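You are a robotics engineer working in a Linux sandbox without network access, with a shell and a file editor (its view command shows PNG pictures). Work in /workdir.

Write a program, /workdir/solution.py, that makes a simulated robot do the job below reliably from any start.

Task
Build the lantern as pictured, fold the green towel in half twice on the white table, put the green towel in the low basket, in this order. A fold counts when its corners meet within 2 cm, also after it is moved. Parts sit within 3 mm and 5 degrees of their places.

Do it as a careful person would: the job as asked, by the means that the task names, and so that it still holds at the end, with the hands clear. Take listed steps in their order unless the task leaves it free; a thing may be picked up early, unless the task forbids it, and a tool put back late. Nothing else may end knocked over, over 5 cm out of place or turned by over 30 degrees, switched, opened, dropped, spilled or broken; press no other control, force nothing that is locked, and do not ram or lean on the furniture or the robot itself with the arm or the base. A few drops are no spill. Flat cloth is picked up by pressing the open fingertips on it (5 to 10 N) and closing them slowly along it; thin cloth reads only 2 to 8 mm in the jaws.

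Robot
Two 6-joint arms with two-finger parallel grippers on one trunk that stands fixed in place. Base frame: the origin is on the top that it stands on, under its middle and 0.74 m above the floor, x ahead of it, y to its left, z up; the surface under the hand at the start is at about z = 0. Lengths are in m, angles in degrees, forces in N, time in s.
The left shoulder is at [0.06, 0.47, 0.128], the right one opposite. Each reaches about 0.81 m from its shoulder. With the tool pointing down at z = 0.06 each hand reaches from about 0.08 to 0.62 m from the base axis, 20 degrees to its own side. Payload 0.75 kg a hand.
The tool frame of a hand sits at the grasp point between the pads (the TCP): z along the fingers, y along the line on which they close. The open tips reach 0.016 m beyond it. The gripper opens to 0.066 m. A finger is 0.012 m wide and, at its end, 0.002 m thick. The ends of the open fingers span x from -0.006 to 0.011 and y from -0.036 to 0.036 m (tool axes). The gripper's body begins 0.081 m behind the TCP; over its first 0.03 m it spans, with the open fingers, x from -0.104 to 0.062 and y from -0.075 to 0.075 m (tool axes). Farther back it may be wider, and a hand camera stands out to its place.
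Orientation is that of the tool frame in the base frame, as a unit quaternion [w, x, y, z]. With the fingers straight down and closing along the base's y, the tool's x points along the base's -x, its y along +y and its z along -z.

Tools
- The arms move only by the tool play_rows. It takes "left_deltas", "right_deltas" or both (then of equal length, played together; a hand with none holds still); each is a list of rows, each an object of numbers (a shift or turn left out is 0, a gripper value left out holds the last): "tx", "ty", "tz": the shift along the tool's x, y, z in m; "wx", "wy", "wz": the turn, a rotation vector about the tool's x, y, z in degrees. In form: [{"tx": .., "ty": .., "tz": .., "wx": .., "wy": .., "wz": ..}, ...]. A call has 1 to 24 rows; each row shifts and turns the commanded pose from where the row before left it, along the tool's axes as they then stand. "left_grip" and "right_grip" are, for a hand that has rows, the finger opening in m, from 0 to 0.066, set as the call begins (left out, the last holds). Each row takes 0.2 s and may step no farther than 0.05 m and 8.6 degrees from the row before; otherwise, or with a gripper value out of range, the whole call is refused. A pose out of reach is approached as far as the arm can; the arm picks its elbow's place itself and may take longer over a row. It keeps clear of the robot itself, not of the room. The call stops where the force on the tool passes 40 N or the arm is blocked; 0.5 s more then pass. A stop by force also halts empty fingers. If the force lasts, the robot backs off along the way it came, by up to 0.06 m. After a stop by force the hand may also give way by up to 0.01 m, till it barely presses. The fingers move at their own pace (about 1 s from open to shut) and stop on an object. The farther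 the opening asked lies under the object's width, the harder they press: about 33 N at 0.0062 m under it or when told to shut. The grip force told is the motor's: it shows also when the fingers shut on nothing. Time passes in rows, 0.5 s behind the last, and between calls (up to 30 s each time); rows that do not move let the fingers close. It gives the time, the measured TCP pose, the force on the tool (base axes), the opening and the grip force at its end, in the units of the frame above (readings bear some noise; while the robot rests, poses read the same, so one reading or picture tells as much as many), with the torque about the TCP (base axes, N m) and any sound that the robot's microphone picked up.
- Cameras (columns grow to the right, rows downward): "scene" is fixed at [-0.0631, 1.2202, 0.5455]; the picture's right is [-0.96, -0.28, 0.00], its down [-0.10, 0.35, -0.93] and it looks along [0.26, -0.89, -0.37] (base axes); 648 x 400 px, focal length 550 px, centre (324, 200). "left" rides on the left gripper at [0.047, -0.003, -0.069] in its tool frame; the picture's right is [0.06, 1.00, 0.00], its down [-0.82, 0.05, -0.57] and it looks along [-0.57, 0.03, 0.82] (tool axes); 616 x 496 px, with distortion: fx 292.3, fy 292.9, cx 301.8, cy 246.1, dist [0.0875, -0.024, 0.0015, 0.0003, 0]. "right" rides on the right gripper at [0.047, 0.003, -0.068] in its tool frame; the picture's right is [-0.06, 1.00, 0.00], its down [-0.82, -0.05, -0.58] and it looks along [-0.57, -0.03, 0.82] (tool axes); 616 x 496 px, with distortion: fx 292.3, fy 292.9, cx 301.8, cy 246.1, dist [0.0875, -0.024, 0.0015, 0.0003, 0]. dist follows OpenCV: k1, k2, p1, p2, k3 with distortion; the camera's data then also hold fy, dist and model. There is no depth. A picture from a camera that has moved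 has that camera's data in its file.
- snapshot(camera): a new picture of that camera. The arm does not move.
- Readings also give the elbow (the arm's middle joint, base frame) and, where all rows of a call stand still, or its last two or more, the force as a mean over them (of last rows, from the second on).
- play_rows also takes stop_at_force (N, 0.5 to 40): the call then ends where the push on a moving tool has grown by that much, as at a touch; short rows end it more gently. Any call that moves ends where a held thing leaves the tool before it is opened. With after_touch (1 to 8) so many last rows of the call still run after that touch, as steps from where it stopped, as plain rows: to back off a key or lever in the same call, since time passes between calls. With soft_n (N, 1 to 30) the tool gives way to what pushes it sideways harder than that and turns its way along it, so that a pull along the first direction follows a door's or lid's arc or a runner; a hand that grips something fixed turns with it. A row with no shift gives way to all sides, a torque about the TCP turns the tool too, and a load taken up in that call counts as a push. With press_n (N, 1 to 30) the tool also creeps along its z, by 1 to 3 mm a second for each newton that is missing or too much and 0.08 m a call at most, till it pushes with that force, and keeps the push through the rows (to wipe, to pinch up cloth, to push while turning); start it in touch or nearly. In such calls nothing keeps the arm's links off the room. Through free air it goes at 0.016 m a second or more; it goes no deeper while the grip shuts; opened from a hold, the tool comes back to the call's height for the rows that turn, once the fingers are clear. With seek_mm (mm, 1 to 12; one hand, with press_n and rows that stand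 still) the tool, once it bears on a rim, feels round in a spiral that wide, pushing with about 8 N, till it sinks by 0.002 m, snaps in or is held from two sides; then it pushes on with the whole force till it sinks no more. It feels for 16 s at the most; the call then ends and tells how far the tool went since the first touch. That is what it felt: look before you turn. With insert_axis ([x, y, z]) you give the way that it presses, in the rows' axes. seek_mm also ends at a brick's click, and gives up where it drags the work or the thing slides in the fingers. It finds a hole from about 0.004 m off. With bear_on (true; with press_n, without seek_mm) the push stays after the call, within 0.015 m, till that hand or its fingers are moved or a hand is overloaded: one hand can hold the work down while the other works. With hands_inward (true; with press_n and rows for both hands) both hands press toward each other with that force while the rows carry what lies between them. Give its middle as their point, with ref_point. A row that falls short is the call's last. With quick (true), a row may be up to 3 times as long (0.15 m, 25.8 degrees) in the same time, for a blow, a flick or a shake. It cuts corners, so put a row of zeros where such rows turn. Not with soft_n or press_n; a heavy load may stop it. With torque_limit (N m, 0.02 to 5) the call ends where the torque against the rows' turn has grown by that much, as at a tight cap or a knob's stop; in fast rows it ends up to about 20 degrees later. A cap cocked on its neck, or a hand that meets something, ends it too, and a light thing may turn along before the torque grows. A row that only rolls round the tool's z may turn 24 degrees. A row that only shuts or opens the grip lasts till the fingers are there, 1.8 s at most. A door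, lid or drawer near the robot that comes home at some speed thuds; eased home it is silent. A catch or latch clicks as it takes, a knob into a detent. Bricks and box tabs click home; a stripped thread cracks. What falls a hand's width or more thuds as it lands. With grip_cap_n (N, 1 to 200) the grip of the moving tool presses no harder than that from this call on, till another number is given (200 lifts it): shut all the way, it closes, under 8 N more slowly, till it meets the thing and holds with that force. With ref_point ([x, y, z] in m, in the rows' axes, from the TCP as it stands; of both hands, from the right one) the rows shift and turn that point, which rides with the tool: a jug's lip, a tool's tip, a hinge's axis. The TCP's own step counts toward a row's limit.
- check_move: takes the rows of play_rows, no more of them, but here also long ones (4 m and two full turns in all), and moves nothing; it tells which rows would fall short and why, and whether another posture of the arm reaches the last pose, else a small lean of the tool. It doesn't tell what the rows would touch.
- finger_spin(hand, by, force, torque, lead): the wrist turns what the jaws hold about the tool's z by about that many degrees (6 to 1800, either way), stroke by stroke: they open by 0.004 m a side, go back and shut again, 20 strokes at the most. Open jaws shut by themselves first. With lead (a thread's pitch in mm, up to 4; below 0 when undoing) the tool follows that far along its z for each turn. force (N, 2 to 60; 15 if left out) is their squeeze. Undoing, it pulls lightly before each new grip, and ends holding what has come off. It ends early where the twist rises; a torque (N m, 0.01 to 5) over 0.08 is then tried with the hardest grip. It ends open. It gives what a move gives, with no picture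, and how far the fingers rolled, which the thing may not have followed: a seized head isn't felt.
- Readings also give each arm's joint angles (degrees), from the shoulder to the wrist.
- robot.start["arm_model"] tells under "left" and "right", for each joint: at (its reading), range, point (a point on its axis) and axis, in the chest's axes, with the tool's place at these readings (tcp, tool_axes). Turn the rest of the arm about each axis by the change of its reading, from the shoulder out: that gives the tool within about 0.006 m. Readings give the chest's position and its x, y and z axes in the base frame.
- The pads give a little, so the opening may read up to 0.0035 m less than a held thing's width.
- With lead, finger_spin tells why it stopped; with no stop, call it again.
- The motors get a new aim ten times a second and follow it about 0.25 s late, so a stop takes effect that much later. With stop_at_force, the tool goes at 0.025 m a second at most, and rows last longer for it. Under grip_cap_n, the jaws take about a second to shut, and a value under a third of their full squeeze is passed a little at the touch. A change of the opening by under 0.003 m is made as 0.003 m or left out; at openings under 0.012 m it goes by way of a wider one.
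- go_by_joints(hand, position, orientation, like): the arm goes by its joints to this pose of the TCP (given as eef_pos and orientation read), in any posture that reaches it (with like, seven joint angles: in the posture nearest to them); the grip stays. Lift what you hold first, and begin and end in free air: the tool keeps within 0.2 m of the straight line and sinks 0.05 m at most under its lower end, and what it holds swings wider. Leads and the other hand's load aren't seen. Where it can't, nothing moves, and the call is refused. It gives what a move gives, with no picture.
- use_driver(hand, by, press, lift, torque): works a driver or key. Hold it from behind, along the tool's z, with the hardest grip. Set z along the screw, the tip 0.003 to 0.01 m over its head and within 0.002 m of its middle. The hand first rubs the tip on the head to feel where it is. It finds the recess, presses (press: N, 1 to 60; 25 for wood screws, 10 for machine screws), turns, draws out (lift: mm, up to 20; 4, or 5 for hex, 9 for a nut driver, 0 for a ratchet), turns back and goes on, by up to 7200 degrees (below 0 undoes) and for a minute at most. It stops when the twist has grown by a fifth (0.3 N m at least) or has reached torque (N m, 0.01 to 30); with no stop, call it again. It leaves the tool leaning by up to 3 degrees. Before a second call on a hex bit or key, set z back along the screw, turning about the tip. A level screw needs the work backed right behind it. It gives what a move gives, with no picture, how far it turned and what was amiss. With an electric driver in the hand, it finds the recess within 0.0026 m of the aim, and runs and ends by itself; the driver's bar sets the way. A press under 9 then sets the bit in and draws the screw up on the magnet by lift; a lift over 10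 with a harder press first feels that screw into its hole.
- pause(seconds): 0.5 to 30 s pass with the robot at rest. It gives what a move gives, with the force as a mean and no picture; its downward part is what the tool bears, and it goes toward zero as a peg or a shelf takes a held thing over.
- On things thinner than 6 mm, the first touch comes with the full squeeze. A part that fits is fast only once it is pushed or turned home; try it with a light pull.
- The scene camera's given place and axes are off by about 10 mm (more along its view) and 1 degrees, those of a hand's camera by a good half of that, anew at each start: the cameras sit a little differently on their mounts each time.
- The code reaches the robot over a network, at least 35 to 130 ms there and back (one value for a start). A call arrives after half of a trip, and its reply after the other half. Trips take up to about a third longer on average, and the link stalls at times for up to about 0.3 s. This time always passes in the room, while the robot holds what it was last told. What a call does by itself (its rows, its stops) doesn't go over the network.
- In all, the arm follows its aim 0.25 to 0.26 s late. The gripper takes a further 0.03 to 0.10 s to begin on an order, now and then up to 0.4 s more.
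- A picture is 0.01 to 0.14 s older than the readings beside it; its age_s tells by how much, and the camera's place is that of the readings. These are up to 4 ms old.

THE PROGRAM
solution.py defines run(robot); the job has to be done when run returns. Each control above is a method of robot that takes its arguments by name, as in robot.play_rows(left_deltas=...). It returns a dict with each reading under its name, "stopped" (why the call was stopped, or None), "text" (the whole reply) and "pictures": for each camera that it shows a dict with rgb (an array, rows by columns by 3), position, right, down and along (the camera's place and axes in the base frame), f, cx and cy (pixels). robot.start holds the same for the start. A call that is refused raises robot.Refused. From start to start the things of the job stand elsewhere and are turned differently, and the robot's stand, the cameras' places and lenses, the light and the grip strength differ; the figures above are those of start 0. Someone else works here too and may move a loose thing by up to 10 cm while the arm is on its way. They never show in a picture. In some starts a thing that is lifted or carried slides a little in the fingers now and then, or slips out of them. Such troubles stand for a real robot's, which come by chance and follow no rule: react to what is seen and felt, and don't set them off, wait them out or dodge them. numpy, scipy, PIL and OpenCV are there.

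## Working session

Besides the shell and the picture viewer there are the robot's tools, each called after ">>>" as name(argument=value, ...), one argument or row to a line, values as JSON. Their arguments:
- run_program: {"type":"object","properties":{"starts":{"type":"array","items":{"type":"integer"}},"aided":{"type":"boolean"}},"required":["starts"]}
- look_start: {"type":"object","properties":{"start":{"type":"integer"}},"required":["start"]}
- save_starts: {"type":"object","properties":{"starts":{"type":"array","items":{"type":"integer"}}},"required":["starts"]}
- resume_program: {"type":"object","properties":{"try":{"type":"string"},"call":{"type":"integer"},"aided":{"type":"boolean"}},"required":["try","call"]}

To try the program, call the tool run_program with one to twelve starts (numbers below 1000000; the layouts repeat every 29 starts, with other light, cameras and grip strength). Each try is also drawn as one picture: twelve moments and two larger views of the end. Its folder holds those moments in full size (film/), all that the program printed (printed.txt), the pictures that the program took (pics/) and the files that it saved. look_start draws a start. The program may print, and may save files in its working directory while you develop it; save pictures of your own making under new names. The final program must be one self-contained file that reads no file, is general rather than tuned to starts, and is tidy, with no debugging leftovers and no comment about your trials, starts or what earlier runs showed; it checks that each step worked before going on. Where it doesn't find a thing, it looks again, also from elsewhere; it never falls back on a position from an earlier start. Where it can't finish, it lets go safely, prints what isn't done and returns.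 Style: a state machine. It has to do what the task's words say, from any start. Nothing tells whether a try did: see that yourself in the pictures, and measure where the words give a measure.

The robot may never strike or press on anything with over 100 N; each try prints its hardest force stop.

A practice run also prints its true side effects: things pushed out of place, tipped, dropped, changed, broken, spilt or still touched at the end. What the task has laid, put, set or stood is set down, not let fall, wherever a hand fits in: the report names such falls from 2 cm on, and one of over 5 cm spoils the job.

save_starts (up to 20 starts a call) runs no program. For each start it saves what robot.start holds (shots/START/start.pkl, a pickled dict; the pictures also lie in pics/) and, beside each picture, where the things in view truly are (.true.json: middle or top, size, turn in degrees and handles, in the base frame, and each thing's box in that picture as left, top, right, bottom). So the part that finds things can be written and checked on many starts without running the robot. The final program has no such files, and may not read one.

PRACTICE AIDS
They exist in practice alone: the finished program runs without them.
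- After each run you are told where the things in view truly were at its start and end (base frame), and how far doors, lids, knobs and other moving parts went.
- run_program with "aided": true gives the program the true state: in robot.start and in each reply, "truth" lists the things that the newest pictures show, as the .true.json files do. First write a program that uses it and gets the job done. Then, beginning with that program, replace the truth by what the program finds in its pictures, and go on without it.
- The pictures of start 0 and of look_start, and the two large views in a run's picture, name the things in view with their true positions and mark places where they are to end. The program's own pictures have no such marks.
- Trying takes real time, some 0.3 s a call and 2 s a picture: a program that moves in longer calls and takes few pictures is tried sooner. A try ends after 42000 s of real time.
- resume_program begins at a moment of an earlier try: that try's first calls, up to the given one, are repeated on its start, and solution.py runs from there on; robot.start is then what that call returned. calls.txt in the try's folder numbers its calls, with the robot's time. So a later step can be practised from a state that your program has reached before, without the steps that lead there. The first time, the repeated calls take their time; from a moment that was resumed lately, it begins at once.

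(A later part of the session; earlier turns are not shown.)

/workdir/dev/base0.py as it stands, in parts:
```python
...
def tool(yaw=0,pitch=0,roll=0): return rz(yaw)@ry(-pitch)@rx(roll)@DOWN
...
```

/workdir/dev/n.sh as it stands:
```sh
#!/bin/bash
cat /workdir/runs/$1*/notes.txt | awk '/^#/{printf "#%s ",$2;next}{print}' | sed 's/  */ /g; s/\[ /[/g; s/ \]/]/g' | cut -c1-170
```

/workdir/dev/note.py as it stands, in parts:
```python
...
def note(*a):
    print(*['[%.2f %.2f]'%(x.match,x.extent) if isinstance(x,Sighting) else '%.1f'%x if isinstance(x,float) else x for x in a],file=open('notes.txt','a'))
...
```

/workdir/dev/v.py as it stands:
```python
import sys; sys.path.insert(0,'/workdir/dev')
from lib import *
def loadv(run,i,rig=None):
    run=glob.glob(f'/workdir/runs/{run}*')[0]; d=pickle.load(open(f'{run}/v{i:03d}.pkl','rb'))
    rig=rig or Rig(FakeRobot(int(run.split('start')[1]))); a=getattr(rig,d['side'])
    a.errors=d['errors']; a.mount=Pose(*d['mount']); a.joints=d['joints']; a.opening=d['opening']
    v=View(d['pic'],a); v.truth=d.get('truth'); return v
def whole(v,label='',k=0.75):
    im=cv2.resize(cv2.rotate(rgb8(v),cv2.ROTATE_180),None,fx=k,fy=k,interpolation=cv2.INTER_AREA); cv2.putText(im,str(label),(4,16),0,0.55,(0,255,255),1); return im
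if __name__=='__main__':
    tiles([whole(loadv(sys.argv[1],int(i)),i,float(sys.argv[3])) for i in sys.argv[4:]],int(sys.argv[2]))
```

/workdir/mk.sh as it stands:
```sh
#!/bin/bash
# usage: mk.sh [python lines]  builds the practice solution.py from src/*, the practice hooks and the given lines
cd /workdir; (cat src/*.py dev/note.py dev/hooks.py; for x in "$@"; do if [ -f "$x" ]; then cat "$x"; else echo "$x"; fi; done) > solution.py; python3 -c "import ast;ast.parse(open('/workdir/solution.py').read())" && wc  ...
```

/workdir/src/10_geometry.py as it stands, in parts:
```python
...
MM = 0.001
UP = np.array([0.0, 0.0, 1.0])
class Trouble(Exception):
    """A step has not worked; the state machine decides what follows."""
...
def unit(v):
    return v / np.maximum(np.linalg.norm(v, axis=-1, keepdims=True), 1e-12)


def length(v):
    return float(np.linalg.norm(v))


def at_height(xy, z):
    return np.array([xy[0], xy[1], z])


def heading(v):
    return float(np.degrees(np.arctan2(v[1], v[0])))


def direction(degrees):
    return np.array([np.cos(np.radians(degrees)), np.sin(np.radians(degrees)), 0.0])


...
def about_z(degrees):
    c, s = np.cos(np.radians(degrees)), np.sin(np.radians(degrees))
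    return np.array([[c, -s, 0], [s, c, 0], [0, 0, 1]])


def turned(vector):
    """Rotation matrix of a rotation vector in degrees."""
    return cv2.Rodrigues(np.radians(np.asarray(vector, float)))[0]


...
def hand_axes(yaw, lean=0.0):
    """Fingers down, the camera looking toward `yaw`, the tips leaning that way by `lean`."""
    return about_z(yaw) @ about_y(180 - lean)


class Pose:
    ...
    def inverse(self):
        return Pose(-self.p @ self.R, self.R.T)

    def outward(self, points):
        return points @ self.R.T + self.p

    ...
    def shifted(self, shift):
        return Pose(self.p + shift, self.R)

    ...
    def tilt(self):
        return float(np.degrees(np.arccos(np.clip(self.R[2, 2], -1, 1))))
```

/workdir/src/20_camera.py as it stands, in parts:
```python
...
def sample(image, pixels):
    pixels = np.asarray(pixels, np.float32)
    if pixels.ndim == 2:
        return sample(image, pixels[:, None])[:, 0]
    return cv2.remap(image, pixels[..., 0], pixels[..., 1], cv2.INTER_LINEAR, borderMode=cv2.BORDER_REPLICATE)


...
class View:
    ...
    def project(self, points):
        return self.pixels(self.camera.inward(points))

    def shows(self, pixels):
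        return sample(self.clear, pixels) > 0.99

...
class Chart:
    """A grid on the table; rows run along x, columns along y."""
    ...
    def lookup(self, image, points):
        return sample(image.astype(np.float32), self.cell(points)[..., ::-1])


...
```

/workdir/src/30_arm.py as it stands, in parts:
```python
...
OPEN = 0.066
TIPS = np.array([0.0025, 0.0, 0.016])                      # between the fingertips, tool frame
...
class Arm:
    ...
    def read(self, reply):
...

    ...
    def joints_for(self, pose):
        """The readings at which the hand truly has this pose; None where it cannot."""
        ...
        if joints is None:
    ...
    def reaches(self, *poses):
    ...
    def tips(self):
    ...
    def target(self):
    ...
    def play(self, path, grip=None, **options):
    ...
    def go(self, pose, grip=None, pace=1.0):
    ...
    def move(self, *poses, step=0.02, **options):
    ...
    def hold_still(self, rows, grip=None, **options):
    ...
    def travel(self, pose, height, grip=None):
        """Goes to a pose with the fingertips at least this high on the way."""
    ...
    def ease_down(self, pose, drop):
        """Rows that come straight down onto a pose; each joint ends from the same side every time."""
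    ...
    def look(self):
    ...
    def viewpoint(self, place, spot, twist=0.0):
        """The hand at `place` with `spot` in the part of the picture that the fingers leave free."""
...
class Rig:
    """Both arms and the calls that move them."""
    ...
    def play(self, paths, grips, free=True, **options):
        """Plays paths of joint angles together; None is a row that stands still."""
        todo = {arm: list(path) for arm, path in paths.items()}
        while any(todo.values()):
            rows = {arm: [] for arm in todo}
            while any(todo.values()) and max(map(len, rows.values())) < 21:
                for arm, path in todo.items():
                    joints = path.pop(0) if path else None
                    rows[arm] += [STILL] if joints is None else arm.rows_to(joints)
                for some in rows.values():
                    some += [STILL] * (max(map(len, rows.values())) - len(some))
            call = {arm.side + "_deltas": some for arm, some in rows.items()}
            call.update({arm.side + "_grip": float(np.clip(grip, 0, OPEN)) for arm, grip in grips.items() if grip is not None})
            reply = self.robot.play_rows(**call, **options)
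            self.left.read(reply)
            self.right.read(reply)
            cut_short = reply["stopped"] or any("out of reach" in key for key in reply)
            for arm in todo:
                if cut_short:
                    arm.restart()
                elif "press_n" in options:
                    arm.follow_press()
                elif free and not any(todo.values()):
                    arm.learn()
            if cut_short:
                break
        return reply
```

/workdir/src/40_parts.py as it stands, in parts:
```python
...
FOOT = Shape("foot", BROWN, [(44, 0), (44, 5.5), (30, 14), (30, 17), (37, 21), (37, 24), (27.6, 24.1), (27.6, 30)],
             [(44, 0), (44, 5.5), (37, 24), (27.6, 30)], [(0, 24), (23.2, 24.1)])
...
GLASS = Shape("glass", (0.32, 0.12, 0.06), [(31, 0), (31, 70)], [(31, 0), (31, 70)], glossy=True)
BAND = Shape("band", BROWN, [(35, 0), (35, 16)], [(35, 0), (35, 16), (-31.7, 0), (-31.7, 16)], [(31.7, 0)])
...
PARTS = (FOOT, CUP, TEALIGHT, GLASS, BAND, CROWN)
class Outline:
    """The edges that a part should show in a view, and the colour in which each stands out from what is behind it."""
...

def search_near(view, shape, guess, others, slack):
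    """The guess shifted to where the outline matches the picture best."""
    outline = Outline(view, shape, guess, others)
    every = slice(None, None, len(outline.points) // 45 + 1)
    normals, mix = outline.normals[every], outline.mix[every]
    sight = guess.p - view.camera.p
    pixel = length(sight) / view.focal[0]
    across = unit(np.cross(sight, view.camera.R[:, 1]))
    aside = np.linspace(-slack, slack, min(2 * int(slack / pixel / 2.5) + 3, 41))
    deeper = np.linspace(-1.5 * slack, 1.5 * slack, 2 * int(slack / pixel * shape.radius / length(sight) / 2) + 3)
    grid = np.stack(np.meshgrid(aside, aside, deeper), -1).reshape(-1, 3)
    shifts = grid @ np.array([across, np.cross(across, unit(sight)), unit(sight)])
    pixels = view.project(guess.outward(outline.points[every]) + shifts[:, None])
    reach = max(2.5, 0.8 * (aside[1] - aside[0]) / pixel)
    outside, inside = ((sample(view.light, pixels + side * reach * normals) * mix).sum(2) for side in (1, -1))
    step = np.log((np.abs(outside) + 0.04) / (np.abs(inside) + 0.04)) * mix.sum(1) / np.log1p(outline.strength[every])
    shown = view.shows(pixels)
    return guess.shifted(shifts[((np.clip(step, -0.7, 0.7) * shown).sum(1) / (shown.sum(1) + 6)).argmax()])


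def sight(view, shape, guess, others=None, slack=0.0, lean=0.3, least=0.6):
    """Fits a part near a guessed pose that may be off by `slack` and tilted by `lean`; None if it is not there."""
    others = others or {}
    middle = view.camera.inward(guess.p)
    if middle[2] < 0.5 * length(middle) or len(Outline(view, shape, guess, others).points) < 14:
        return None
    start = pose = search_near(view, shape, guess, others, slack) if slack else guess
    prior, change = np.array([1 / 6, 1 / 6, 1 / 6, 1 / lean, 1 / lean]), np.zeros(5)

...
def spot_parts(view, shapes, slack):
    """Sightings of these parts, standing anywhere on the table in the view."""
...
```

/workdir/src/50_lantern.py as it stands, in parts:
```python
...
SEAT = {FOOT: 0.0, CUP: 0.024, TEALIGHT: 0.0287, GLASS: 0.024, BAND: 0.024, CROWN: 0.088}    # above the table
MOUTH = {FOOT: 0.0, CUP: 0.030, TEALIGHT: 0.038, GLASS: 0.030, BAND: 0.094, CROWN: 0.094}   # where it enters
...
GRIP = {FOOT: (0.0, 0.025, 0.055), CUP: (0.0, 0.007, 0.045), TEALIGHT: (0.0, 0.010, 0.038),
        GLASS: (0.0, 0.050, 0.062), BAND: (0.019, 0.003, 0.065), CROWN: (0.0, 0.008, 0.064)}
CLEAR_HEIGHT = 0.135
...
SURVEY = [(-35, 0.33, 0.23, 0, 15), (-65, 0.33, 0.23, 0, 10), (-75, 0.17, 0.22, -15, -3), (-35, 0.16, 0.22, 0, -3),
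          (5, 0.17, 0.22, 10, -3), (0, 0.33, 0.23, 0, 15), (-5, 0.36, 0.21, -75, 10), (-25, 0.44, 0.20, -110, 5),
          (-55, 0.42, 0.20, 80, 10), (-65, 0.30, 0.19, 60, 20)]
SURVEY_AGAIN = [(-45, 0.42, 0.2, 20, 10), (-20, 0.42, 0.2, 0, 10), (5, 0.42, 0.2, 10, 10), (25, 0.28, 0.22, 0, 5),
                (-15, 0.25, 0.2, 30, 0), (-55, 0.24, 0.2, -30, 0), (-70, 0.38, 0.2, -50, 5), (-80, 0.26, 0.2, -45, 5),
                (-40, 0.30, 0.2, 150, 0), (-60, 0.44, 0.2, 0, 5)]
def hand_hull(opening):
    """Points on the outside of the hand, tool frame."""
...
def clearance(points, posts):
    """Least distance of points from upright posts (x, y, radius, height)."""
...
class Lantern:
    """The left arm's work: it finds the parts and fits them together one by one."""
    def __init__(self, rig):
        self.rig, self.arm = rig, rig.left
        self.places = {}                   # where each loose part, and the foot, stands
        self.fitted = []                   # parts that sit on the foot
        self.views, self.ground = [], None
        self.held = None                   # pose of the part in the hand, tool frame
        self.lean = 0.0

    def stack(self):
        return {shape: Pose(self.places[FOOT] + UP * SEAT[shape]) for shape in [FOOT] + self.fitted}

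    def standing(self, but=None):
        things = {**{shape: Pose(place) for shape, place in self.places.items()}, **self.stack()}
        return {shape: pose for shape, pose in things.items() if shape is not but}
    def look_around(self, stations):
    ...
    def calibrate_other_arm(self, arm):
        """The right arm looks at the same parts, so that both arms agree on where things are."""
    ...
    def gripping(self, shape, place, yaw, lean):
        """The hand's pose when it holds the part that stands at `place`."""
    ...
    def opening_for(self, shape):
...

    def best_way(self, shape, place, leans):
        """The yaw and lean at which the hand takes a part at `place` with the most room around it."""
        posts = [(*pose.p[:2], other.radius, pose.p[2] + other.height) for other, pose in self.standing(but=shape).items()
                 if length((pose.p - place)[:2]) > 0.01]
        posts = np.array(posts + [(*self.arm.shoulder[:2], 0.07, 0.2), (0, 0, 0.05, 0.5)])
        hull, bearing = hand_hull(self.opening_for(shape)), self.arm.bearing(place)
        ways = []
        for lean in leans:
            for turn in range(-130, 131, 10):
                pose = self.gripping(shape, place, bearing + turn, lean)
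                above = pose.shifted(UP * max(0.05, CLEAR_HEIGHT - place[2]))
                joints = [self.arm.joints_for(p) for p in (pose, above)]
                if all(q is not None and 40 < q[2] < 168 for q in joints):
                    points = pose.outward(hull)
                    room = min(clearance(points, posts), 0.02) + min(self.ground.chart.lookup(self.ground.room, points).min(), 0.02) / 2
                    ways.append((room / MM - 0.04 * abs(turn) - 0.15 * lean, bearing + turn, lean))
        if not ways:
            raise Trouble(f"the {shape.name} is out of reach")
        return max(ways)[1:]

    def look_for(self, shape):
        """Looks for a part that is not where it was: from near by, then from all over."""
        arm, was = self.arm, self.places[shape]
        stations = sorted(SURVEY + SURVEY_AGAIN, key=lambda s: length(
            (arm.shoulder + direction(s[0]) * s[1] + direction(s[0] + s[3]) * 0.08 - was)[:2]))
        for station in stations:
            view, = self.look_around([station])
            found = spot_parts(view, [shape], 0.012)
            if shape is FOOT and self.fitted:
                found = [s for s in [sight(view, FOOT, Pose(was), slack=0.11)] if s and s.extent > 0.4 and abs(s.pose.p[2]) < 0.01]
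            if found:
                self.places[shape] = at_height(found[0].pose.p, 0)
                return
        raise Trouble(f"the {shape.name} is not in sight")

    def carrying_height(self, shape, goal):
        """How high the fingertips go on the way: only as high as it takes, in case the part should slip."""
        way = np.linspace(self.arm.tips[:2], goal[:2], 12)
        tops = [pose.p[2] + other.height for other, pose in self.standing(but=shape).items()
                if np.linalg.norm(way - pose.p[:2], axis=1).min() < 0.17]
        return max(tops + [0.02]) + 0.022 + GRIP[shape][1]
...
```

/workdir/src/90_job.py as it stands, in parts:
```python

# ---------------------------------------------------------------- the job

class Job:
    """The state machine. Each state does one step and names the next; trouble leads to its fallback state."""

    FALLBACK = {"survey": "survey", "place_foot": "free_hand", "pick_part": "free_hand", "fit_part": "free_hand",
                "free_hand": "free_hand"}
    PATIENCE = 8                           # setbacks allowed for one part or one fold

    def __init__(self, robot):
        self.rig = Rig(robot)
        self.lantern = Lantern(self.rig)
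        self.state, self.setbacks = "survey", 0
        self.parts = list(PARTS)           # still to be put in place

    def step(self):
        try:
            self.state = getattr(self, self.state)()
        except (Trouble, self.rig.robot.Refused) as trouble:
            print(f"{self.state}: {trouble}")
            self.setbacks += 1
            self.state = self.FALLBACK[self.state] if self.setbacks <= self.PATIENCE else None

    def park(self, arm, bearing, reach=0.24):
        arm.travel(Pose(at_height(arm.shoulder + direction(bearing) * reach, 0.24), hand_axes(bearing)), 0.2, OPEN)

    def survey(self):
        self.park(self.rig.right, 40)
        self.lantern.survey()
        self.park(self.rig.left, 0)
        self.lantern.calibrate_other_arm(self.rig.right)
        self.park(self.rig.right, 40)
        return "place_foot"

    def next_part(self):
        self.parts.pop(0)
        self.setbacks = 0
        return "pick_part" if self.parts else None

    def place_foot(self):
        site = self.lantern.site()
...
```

```bash
cd /workdir && dev/n.sh 023 | grep -v "^ *miss\|high" | cut -c1-130
```

```text
== survey call 0 real 0
#0 #1 #2 #3 #4 #5 #6 #7 #8 #9 #10 #11 #12 #13 #14 #15 == place_foot call 37 real 59
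#16 pick foot -48.6 0 [315.9 180.3 -0.9] [1.00 1.00]
#17 pick foot -48.6 0 [315.9 180.3 -1.3] [1.00 0.91]
gripped 53.0 [-0.2 0.2 0.8] [0.5 -0.3 -0.9]
#18 held [1.8 0. 41.3] [0.8 -1.1] [1.00 0.83] 53.0
#19 held [1.8 0. 41.3] [0.8 0.6] [1.00 0.83] 53.0
#20 set down [410.3 428. -1.3] [1.00 1.00]
== pick_part call 54 real 83
#21 pick cup -17.1 0 [303.5 395.6 -0.7] [0.92 0.92]
#22 pick cup -17.1 0 [303.6 395.4 -1.3] [0.94 0.94]
gripped 43.3 [0.6 0.5 0.1] [2.6 -0.3 8.7]
STOPPED 62 stopped in row 5 (left hand): the held thing left the tool; the commanded pose is now the measured one
#23 == free_hand call 63 real 95
== pick_part call 65 real 98
#24 pick cup -17.0 0 [304. 396.3 -0.3] [0.96 0.96]
#25 pick cup -17.0 0 [304.1 396.1 -1.] [0.96 0.96]
gripped 43.3 [-0.7 0.4 0.3] [-1.9 0.7 3.6]
#26 held [2.1 0.1 23.8] [-0.6 0.2] [0.99 0.77] 43.3
== fit_part call 73 real 108
#27 foot [410.6 427.7 -1.1] [1.00 0.61]
held [2.1 0. 23.9] [0.3 0.5] [0.99 0.77] 43.3
#28 foot [410.4 428. -1.2] [1.00 0.58]
held [2. 0. 23.9] [-0.5 0.3] [1.00 0.78] 43.3
peck [-0.6 -0. -2.6] [1.4 -0.2 3.7]
down [-0. 0.3 -0.8] [0.5 0.2 9.7] 43.3
#29 #30 after [410.6 427.8 -1.3] [-0.1 0.3 -1.] 0.9 [1.00 0.67]
== pick_part call 83 real 122
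#31 pick tealight -28.1 0 [383. 297.7 -1.] [1.00 1.00]
#32 pick tealight -28.1 0 [382.8 297.9 -0.9] [1.00 1.00]
gripped 35.9 [1.9 -0.2 -0.] [1.4 -0.7 7.3]
#33 held [3.5 0. 27.2] [-1.1 0.3] [1.00 0.72] 35.9
== fit_part call 92 real 134
#34 foot [410.5 427.8 -0.8] [1.00 0.67]
held [3.5 -0.2 27.3] [-0.2 1.1] [0.98 0.71] 35.9
#35 foot [410.4 427.9 -1.3] [1.00 0.64]
held [3.4 -0.2 27.2] [-0.1 0.8] [0.97 0.70] 35.9
peck [0.1 1.3 -2.9] [-0.7 0.7 9.5]
down [0.5 0.6 -1.1] [-1.3 0.8 11.] 35.7
#36 #37 after [409.7 428.2 -1.5] [0.1 -0.3 0.5] 0.3 [1.00 1.00]
== pick_part call 102 real 150
#38 pick glass -30.7 0 [472.1 226.1 -1.1] [1.00 1.00]
#39 pick glass -30.7 0 [472. 226. -1.8] [1.00 0.97]
gripped 60.2 [-1. 1.2 -1.2] [3. -2. 8.7]
#40 held [1.2 -0.1 65.2] [0.4 -0.2] [1.00 0.84] 60.2
== fit_part call 114 real 168
#41 foot [410. 428. -1.2] [0.98 0.51]
held [-0.1 -0.2 65.6] [-0.7 0.6] [0.78 0.66] 60.2
#42 foot [409.9 428.3 -1.] [0.98 0.50]
held [0.9 0.2 65.3] [0.7 -0.1] [0.86 0.72] 60.2
peck [1. 0.6 -5.] [-0.2 -0.5 1.6]
down [1.4 0.7 -0.1] [-3.2 0.1 15.7] 60.2
#43 #44 after [410.2 428.5 -1.2] [1.9 1.7 -0.7] 1.6 [0.96 0.82]
== pick_part call 124 real 184
#45 pick band 30.4 5 [477.3 322. -1.6] [0.80 0.80]
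#46 pick band 30.4 5 [477.3 321.7 -2.3] [0.75 0.75]
gripped 0.0 [0.3 -1.9 0.4] [-2.8 1.8 1.5]
== free_hand call 131 real 194
== pick_part call 133 real 196
#47 pick band -19.6 0 [500.2 333.1 -1.8] [0.86 0.86]
#48 pick band -19.6 0 [500.1 333.1 -2.2] [0.82 0.82]
gripped 64.8 [-0.2 -0.7 0.8] [-4. 2.4 0.6]
#49 held [-15. -0.1 19.9] [-0.4 0.2] [0.96 0.85] 64.8
== fit_part call 141 real 207
#50 foot [410.7 428.3 -1.] [1.00 0.56]
glass [411.9 428.6 91.8] [-0. 0.] [0.91 0.51]
held [-16.8 0.2 20.6] [1.6 -0.5] [0.89 0.79] 63.9
#51 foot [410.2 428.3 -0.7] [1.00 0.57]
glass [411. 428.6 92.3] [-0. 0.2] [0.92 0.53]
held [-16.9 0.2 20.7] [-0.2 0.2] [0.88 0.78] 63.9
peck [0.8 0. -3.7] [0.2 0.2 2.4]
down [1.2 -1.3 -1.5] [-2.7 0. 10.6] 63.9
#52 #53 after [411. 427.9 -0.9] [-1.3 -0.5 -2.] 1.6 [0.44 0.11]
== pick_part call 152 real 229
#54 pick crown -56.5 0 [204.3 252.1 -0.4] [0.83 0.83]
#55 pick crown -56.5 0 [203.9 252.6 -0.1] [0.83 0.83]
gripped 60.9 [0.7 0.5 -0.1] [0. 0.2 2.9]
#56 held [2.5 0. 24.2] [-0.1 -0.3] [0.96 0.79] 60.9
== fit_part call 162 real 242
#57 foot [410.8 428. -1.] [1.00 0.46]
held [2.5 0.1 28.2] [1. 0.9] [0.83 0.55] 60.9
#58 foot [410.6 428.1 -0.6] [1.00 0.49]
glass [411.4 427.4 103.7] [-0.1 -0.1] [0.80 0.41]
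held [2.5 0.1 28.2] [-0.1 0.3] [0.69 0.54] 60.9
peck [0.1 0.9 -4.1] [0.9 -0.8 1.8]
down [0.8 0.7 -1.4] [0.5 -0.5 7.9] 60.9
#59 #60 after [410.7 428.1 -1.6] [1.8 0.1 -0.8] 1.6 [0.94 0.77]
== end None call 172 real 258
```

```bash
cd /workdir && python3 dev/v.py 023 3 0.7 44 50 52 53 59 60
```

```text
(no output)
```

View /workdir/out/m.png

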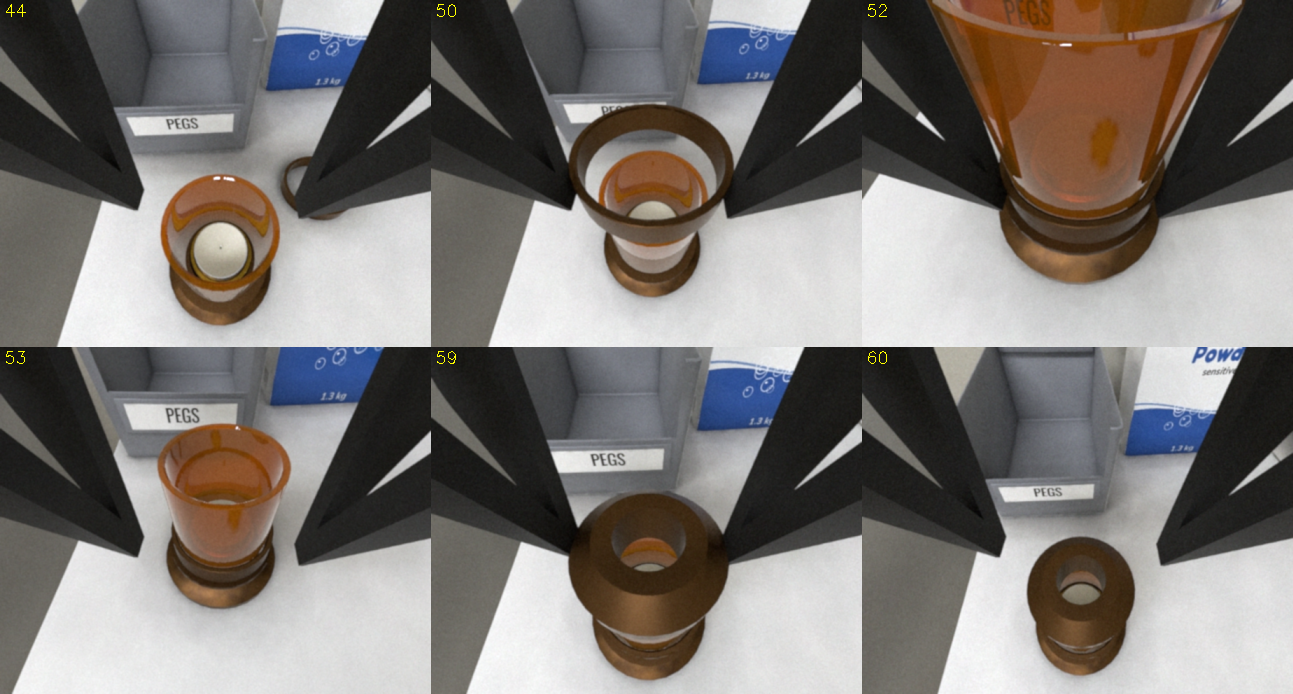

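```bash
cd /workdir && python3 - <<'EOF'
import re
p='src/30_arm.py'; s=open(p).read()
s=s.replace('''            if cut_short:
                break
        return reply
''','''            if reply["stopped"] and "stop_at_force" not in options:
                raise Trouble(reply["stopped"].split(";")[0])
            if cut_short:
                break
        return reply
''')
open(p,'w').write(s)

p='src/40_parts.py'; s=open(p).read()
a=s.index('def search_near'); b=s.index('def sight(')
s=s[:a]+'''def best_shift(view, shape, guess, others, shifts, pitch):
    """The guess moved by that one of the shifts at which the outline matches the picture best."""
    outline = Outline(view, shape, guess, others)
    every = slice(None, None, len(outline.points) // 45 + 1)
    normals, mix = outline.normals[every], outline.mix[every]
    pixels = view.project(guess.outward(outline.points[every]) + shifts[:, None])
    reach = max(2.5, 0.8 * pitch * view.focal[0] / length(guess.p - view.camera.p))
    outside, inside = ((sample(view.light, pixels + side * reach * normals) * mix).sum(2) for side in (1, -1))
    step = np.log((np.abs(outside) + 0.04) / (np.abs(inside) + 0.04)) * mix.sum(1) / np.log1p(outline.strength[every])
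    shown = view.shows(pixels)
    return guess.shifted(shifts[((np.clip(step, -0.7, 0.7) * shown).sum(1) / (shown.sum(1) + 6)).argmax()])


def search_near(view, shape, guess, others, slack):
    ray = guess.p - view.camera.p
    pixel = length(ray) / view.focal[0]
    across = unit(np.cross(ray, view.camera.R[:, 1]))
    aside = np.linspace(-slack, slack, min(2 * int(slack / pixel / 2.5) + 3, 41))
    deeper = np.linspace(-1.5 * slack, 1.5 * slack, 2 * int(slack / pixel * shape.radius / length(ray) / 2) + 3)
    grid = np.stack(np.meshgrid(aside, aside, deeper), -1).reshape(-1, 3)
    shifts = grid @ np.array([across, np.cross(across, unit(ray)), unit(ray)])
    return best_shift(view, shape, guess, others, shifts, aside[1] - aside[0])


'''+s[b:]
open(p,'w').write(s)

p='src/50_lantern.py'; s=open(p).read()
s=s.replace('''        self.held = None                   # pose of the part in the hand, tool frame
        self.lean = 0.0

    def stack(self):
        return {shape: Pose(self.places[FOOT] + UP * SEAT[shape]) for shape in [FOOT] + self.fitted}
''','''        self.held = None                   # pose of the part in the hand, tool frame
        self.taken_at = None               # the hand's pose when it took that part
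        self.width, self.lean, self.tries = 0.0, 0.0, 0

    def stack(self, foot=None):
        foot = self.places[FOOT] if foot is None else foot
        return {shape: Pose(foot + UP * SEAT[shape]) for shape in [FOOT] + self.fitted}
''')
a=s.index('    def best_way'); 
s=s[:a]+'''    def best_way(self, shape, place, leans):
        """The yaw and lean at which the hand takes a part at `place` with the most room around it."""
        posts = [(*pose.p[:2], other.radius, pose.p[2] + other.height) for other, pose in self.standing(but=shape).items()
                 if length((pose.p - place)[:2]) > 0.01]
        posts = np.array(posts + [(*self.arm.shoulder[:2], 0.07, 0.2), (0, 0, 0.05, 0.5)])
        hull, bearing = hand_hull(self.opening_for(shape)), self.arm.bearing(place)
        best_lean, widest = (-10, 160) if shape is BAND else (0, 130)
        ways = []
        for lean in leans:
            for turn in np.arange(-widest, widest, 10) + 3.7 * self.tries % 10:
                pose = self.gripping(shape, place, bearing + turn, lean)
                above = pose.shifted(UP * max(0.05, CLEAR_HEIGHT - place[2]))
                joints = [self.arm.joints_for(p) for p in (pose, above)]
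                if all(q is not None and 40 < q[2] < 168 for q in joints):
                    points = pose.outward(hull)
                    room = min(clearance(points, posts), 0.02) + min(self.ground.chart.lookup(self.ground.room, points).min(), 0.02) / 2
                    awkward = 0.04 * abs(turn) + (0.7 if shape is BAND else 0.15) * abs(lean - best_lean)
                    ways.append((room / MM - awkward, bearing + turn, lean))
        if not ways:
            raise Trouble(f"the {shape.name} is out of reach")
        return max(ways)[1:]

    def find_foot(self, view, slack, in_hand=None):
        """Sights the foot under the parts that sit on it; a large slack searches the table round about."""
        def others(foot):
            things = {**self.standing(), **self.stack(foot), **(in_hand or {})}
            return {shape: pose for shape, pose in things.items() if shape is not FOOT}

        place = self.places[FOOT]
        if slack > 0.02 and len(Outline(view, FOOT, Pose(place), others(place)).points) >= 14:
            shifts = Chart((-slack, -slack), (slack, slack), 0.003).points().reshape(-1, 3)
            place = best_shift(view, FOOT, Pose(place), others(place), shifts, 0.003).p
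        found = sight(view, FOOT, Pose(place), others(place), min(slack, 0.012), least=0.75)
        if found and found.extent > 0.2 and abs(found.pose.p[2]) < 0.006:
            self.places[FOOT] = found.pose.p
            note("foot", found.pose.p / MM, found)
            return True
        return False

    def look_for(self, shape):
        """Looks for a part that is not where it was: from near by, then from all over."""
        arm, was = self.arm, self.places[shape]
        stations = sorted(SURVEY + SURVEY_AGAIN, key=lambda s: length(
            (arm.shoulder + direction(s[0]) * s[1] + direction(s[0] + s[3]) * 0.08 - was)[:2]))
        for station in stations:
            view, = self.look_around([station])
            if shape is FOOT and self.fitted:
                if self.find_foot(view, 0.12):
                    return
                continue
            found = [s for s in spot_parts(view, PARTS, 0.012) if s.shape is shape]
            if found:
                self.places[shape] = at_height(found[0].pose.p, 0)
                return
        raise Trouble(f"the {shape.name} is not in sight")

    def carrying_height(self, shape, goal):
        """How high the fingertips go on the way: only as high as it takes, in case the part should slip."""
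        way = np.linspace(self.arm.tips[:2], goal[:2], 12)
        tops = [pose.p[2] + other.height for other, pose in self.standing(but=shape).items()
                if np.linalg.norm(way - pose.p[:2], axis=1).min() < 0.17]
        return max(tops + [0.02]) + 0.022 + GRIP[shape][1]

    def site(self):
        """Where to build: a spot with room round it, in easy reach and well away from the towel."""
        spots = self.ground.chart.points().reshape(-1, 3)
        reach = np.linalg.norm(spots[:, :2] - self.arm.shoulder[:2], axis=1)
        gaps = np.min([np.linalg.norm(spots - place, axis=1) - shape.radius
                       for shape, place in self.places.items() if shape is not FOOT], axis=0) - FOOT.radius
        room = self.ground.room.ravel()
        merit = (2 * np.minimum(gaps, 0.045) + np.minimum(spots[:, 1] - self.ground.towel_side, 0.24) + 0.5 * np.minimum(room, 0.12)
                 - 0.3 * np.maximum(np.abs(reach - 0.32) - 0.05, 0))
        staying = np.linalg.norm(spots - self.places[FOOT], axis=1) < 0.005
        usable = (gaps > 0.015) & (room > 0.06) & (self.ground.bare_room.ravel() > 0.03) & (0.2 < reach) & (reach < 0.45)
        return spots[np.where(staying, merit + 0.015, np.where(usable, merit, -1)).argmax()]

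    def pick(self, shape):
        arm, place = self.arm, self.places[shape]
        self.tries += 1
        yaw, self.lean = self.best_way(shape, place, range(-15 if shape is BAND else 0, 36, 5))
        back = -direction(yaw) * (0.005 if shape is BAND else 0.0)       # the band is nudged into the jaws
        over = UP * (shape.height - GRIP[shape][1] + 0.004)
        lookout = self.gripping(shape, place + over, yaw, self.lean) * Pose([0.012, 0, -0.045])
        arm.travel(lookout, CLEAR_HEIGHT, self.opening_for(shape))
        for slack in (0.012, 0.003):
            found = sight(arm.look(), shape, Pose(place), self.standing(but=shape), slack, least=0.55)
            if not found:
                self.look_for(shape)
                raise Trouble(f"the {shape.name} has been moved")
            place = found.pose.p
            hover = self.gripping(shape, place + over + back, yaw, self.lean)
            note("pick", shape.name, yaw, self.lean, place / MM, found)
            for attempt in range(6):
                miss = (hover.outward(TIPS) - arm.tips) @ about_z(yaw)
                if length(miss) < 0.002 and abs(miss[1]) < max(0.0005, (self.opening_for(shape) - GRIP[shape][2]) / 5):
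                    break
                arm.play(arm.ease_down(hover, 0.005))
                if slack > 0.01:
                    break
        self.places[shape] = place
        grip = self.gripping(shape, place, yaw, self.lean)
        arm.move(grip.shifted(back), grip.shifted(-1.4 * back), step=0.003, free=False)
        for attempt in range(3):
            high = arm.tips[2] - grip.outward(TIPS)[2]
            if abs(high) < 0.001:
                break
            if high > 0.005:
                raise Trouble(f"a finger has come down on the {shape.name}")
            arm.move(arm.target.shifted(-UP * high), step=0.001, free=False)
        if shape is BAND:
            place = self.places[BAND] = at_height(arm.tips + direction(yaw) * GRIP[BAND][0], place[2])
            arm.hold_still(5, grip=0.0615, grip_cap_n=12)
        else:
            arm.hold_still(5, grip=0, grip_cap_n=200)
        self.held, self.taken_at, self.width = arm.pose.inverse() * Pose(place), arm.target, arm.opening
        note("gripped", arm.opening / MM, (arm.pose.p - arm.target.p) / MM, arm.force)
        if abs(arm.opening - GRIP[shape][2]) > (0.0008 if shape is BAND else 0.005):
            raise Trouble(f"the fingers have missed the {shape.name}")
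        arm.move(arm.target.shifted(UP * 0.04), step=0.01)
        self.measure_held(shape, arm.look(), 0.005)

    def is_holding(self):
        return self.held is not None and self.width > 0.03 and abs(self.arm.opening - self.width) < 0.0025

    def measure_held(self, shape, view, slack=0.004):
        found = sight(view, shape, view.tool * self.held, self.standing(but=shape), slack, lean=1.5, least=0.5)
        if not found or not self.is_holding():
            raise Trouble(f"the {shape.name} is not held as it should be")
        self.held = view.tool.inverse() * found.pose
        note("held", self.held.p / MM, found.pose.R[:2, 2] * 57.3, found, self.arm.opening / MM)

    def measure_seat(self, shape, view, slack):
        """The lantern's axis at table level, from the foot's outline and, for the upper parts, the glass's too."""
        in_hand = {shape: view.tool * self.held}
        if not self.find_foot(view, slack, in_hand):
            return None
        foot = self.places[FOOT]
        things = {**self.standing(), **in_hand}
        glass = GLASS in self.fitted and sight(view, GLASS, things.pop(GLASS), things, least=0.5)
        if glass:
            ray = glass.pose.outward(UP * GLASS.height) - view.camera.p
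            rim = view.camera.p + ray * (foot[2] + SEAT[GLASS] + GLASS.height - view.camera.p[2]) / ray[2]
            note("glass", rim / MM, glass)
            if length((rim - foot)[:2]) < 0.003:
                return at_height((rim + foot) / 2, foot[2])
        return foot

    def upright(self, yaw):
        """The hand's axes that have the held part upright."""
        R = hand_axes(yaw, self.lean)
        return turned(np.degrees(np.cross(R @ self.held.R[:, 2], UP))) @ R

    def holding_at(self, place, R):
        return Pose(place - R @ self.held.p, R)

    def let_go(self, shape):
        arm = self.arm
        for attempt in range(3):
            arm.hold_still(3, grip=self.opening_for(shape))
            if arm.opening > self.opening_for(shape) - (0.0005 if shape is BAND else 0.002):
                break
        self.held = None
        start = arm.target.shifted(UP * max(0.0, arm.pose.p[2] - arm.target.p[2]))
        away = -unit(at_height(start.R[:, 2] - start.R[:, 0], 0))
        if shape is BAND:
            start = start.shifted(away * 0.025 + UP * 0.002)
        arm.move(start, start.shifted(UP * 0.02), start.shifted(UP * 0.05 + away * 0.001 * max(self.lean, 0)), step=0.006)

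    def put_back(self, shape):
        """Frees the hand; a part that it still holds goes back where it was taken."""
        arm = self.arm
        arm.hold_still(1)
        if self.is_holding() and length(arm.target.p - self.taken_at.p) > 0.003:
            arm.travel(self.taken_at.shifted(UP * 0.02), self.carrying_height(shape, self.taken_at.p))
            arm.move(self.taken_at, step=0.004, free=False)
        self.let_go(shape)

    def set_down(self, shape, place):
        arm = self.arm
        R = self.upright(self.best_way(shape, place, [self.lean])[0])
        arm.travel(self.holding_at(place + UP * 0.02, R), self.carrying_height(shape, place))
        self.measure_held(shape, arm.look())
        arm.move(self.holding_at(place - UP * 0.003, R), step=0.003, free=False)
        self.places[shape] = at_height((arm.pose * self.held).p, 0)
        self.let_go(shape)

    def carry_to_lantern(self, shape):
        """Brings the held part over the lantern, also if that has been moved; gives the hand's yaw and the axis."""
        arm = self.arm
        top = max(SEAT[other] + other.height for other in self.stack())
        for attempt in range(3):
            foot = self.places[FOOT]
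            yaw, _ = self.best_way(shape, foot + UP * SEAT[shape], [self.lean])
            over = self.holding_at(foot + UP * (top + 0.02), self.upright(yaw))
            arm.travel(over, self.carrying_height(shape, foot))
            view = arm.look()
            self.measure_held(shape, view)
            axis = self.measure_seat(shape, view, 0.012)
            if axis is not None:
                return yaw, axis
            for turn in (0, 60, -60):
                lookout = Pose(over.p + UP * 0.06 - direction(yaw + turn) * 0.05, about_z(turn) @ over.R)
                if arm.reaches(lookout):
                    arm.go(lookout)
                    view = arm.look()
                    if self.find_foot(view, 0.12, {shape: view.tool * self.held}):
                        break
            else:
                break
        self.put_back(shape)
        self.look_for(FOOT)
        raise Trouble("the foot has been moved")

    def fit(self, shape):
        """Pecks at the seat, in a widening search, till the part goes in; then lowers it home."""
        arm = self.arm
        yaw, axis = self.carry_to_lantern(shape)
        top = max(SEAT[other] + other.height for other in self.stack())
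        nudge = np.zeros(3)
        for attempt in range(12):
            R = self.upright(yaw)
            arm.play(arm.ease_down(self.holding_at(axis + nudge + UP * max(top, MOUTH[shape] + 0.004), R), 0.005))
            view = arm.look()
            self.measure_held(shape, view)
            axis = self.measure_seat(shape, view, 0.003)
            if axis is None:
                raise Trouble("the foot is not where it was")
            search = direction(137.5 * attempt) * 0.0008 * np.sqrt(max(0, attempt - 1))
            nudge = 0.5 * nudge - 0.6 * at_height((arm.pose * self.held).p - axis, 0)
            arm.play(arm.ease_down(self.holding_at(axis + nudge + search + UP * (MOUTH[shape] - 0.005), R), 0.010), free=False)
            note("peck", ((arm.pose * self.held).p - axis - UP * MOUTH[shape]) / MM, arm.force)
            if (arm.pose * self.held).p[2] - axis[2] < MOUTH[shape] - 0.002:
                arm.move(self.holding_at(axis + nudge + search + UP * (SEAT[shape] - 0.004), R), step=0.003, free=False)
                note("down", ((arm.pose * self.held).p - axis - UP * SEAT[shape]) / MM, arm.force, arm.opening / MM)
                if not self.is_holding():
                    raise Trouble(f"the {shape.name} has slipped")
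                if (arm.pose * self.held).p[2] - axis[2] < SEAT[shape] + 0.0015:
                    self.let_go(shape)
                    return
        raise Trouble(f"the {shape.name} does not go in")

    def band_shows(self, view):
        """Whether the lower end of the glass, seen from the side, is covered by something dark."""
        foot = self.places[FOOT]
        spokes = np.array([direction(heading(view.camera.p - foot) + angle) for angle in range(-50, 51, 5)])
        band, glass = (np.median([sample(view.light, view.project(foot + spokes * radius + UP * (SEAT[BAND] + z)))[:, 0] for z in heights])
                       for radius, heights in ((BAND.radius, (0.012, 0.014)), (GLASS.radius, (0.024, 0.03))))
        note("band", band * 100, glass * 100)
        return band < 0.5 * glass

    def is_seated(self, shape):
        """Looks whether the part sits in its place; one that lies askew on the lantern is noted as loose there."""
        arm = self.arm
        for turn in (None, 0, 50, -50):
            if turn is not None:
                yaw = arm.bearing(self.places[FOOT]) + turn
                back, height = (0.11, 0.09) if shape is BAND else (0.05, 0.15)
                pose = arm.viewpoint(self.places[FOOT] - direction(yaw) * back + UP * height, self.places[FOOT] + UP * SEAT[shape])
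                if not arm.reaches(pose, pose.shifted(UP * 0.06)):
                    continue
                arm.travel(pose, CLEAR_HEIGHT)
            elif shape is BAND:
                continue
            view = arm.look()
            if not self.find_foot(view, 0.006, {shape: Pose(self.places[FOOT] + UP * SEAT[shape])}):
                continue
            if shape is BAND:
                return self.band_shows(view)
            seat = self.places[FOOT] + UP * SEAT[shape]
            found = sight(view, shape, Pose(seat), self.standing(but=shape), 0.004, lean=3, least=0.65)
            note("after", found and (found.pose.p - seat) / MM, found and found.pose.tilt(), found)
            if found and found.extent > 0.3:
                if length((found.pose.p - seat)[:2]) < 0.004 and abs(found.pose.p[2] - seat[2]) < 0.0028 and found.pose.tilt() < 4:
                    return True
                if turn is not None:
                    self.places[shape] = found.pose.p
                    return False
        return False

    def accept(self, shape):
        self.fitted.append(shape)
        del self.places[shape]
'''
open(p,'w').write(s)

open('src/90_job.py','w').write('''

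# ---------------------------------------------------------------- the job

class Job:
    """The state machine. Each state does one step and names the next; trouble leads to its fallback state."""

    FALLBACK = {"survey": "survey", "place_foot": "put_back", "pick_part": "put_back", "fit_part": "put_back",
                "check_part": "put_back", "put_back": "put_back"}
    PATIENCE = 10                          # setbacks allowed for one part or one fold

    def __init__(self, robot):
        self.rig = Rig(robot)
        self.lantern = Lantern(self.rig)
        self.state, self.setbacks = "survey", 0
        self.parts = list(PARTS)           # still to be put in place
        self.carried = False               # whether the part in turn has been over the lantern

    def step(self):
        try:
            self.state = getattr(self, self.state)()
        except (Trouble, self.rig.robot.Refused) as trouble:
            print(f"{self.state}: {trouble}")
            self.setbacks += 1
            self.state = self.FALLBACK[self.state] if self.setbacks <= self.PATIENCE else None

    def park(self, arm, bearing, reach=0.24):
        arm.travel(Pose(at_height(arm.shoulder + direction(bearing) * reach, 0.24), hand_axes(bearing)), 0.2, OPEN)

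    def survey(self):
        self.park(self.rig.right, 40)
        self.lantern.survey()
        self.park(self.rig.left, 0)
        self.lantern.calibrate_other_arm(self.rig.right)
        self.park(self.rig.right, 40)
        return "place_foot"

    def next_part(self):
        self.parts.pop(0)
        self.setbacks, self.carried = 0, False
        return "pick_part" if self.parts else None

    def place_foot(self):
        site = self.lantern.site()
        if length((site - self.lantern.places[FOOT])[:2]) > 0.01:
            self.lantern.pick(FOOT)
            self.lantern.set_down(FOOT, site)
            if not self.lantern.find_foot(self.rig.left.look(), 0.006):
                raise Trouble("the foot does not stand where it was set down")
        return self.next_part()

    def pick_part(self):
        self.lantern.pick(self.parts[0])
        return "fit_part"

    def fit_part(self):
        self.carried = True
        self.lantern.fit(self.parts[0])
        return "check_part"

    def check_part(self):
        self.carried = False
        if not self.lantern.is_seated(self.parts[0]):
            print(f"the {self.parts[0].name} does not sit in its place")
            return "pick_part"
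        self.lantern.accept(self.parts[0])
        return self.next_part()

    def put_back(self):
        fallen = self.carried and not self.lantern.is_holding()
        self.lantern.put_back(self.parts[0])
        if self.parts[0] is FOOT:
            return "place_foot"
        return "check_part" if fallen else "pick_part"


def run(robot):
    job = Job(robot)
    while job.state:
        job.step()
''')
EOF
sed -i 's/^        """Looks whether the part sits/        """Looks whether the part sits/' src/50_lantern.py
cat > dev/p_band.py <<'EOF'
_acc=Lantern.accept
def accept(self,shape):
    _acc(self,shape)
    if shape is GLASS: note('noband',self.is_seated(BAND))
Lantern.accept=accept
EOF
./mk.sh dev/p_band.py
```

```text
1304 solution.py
```

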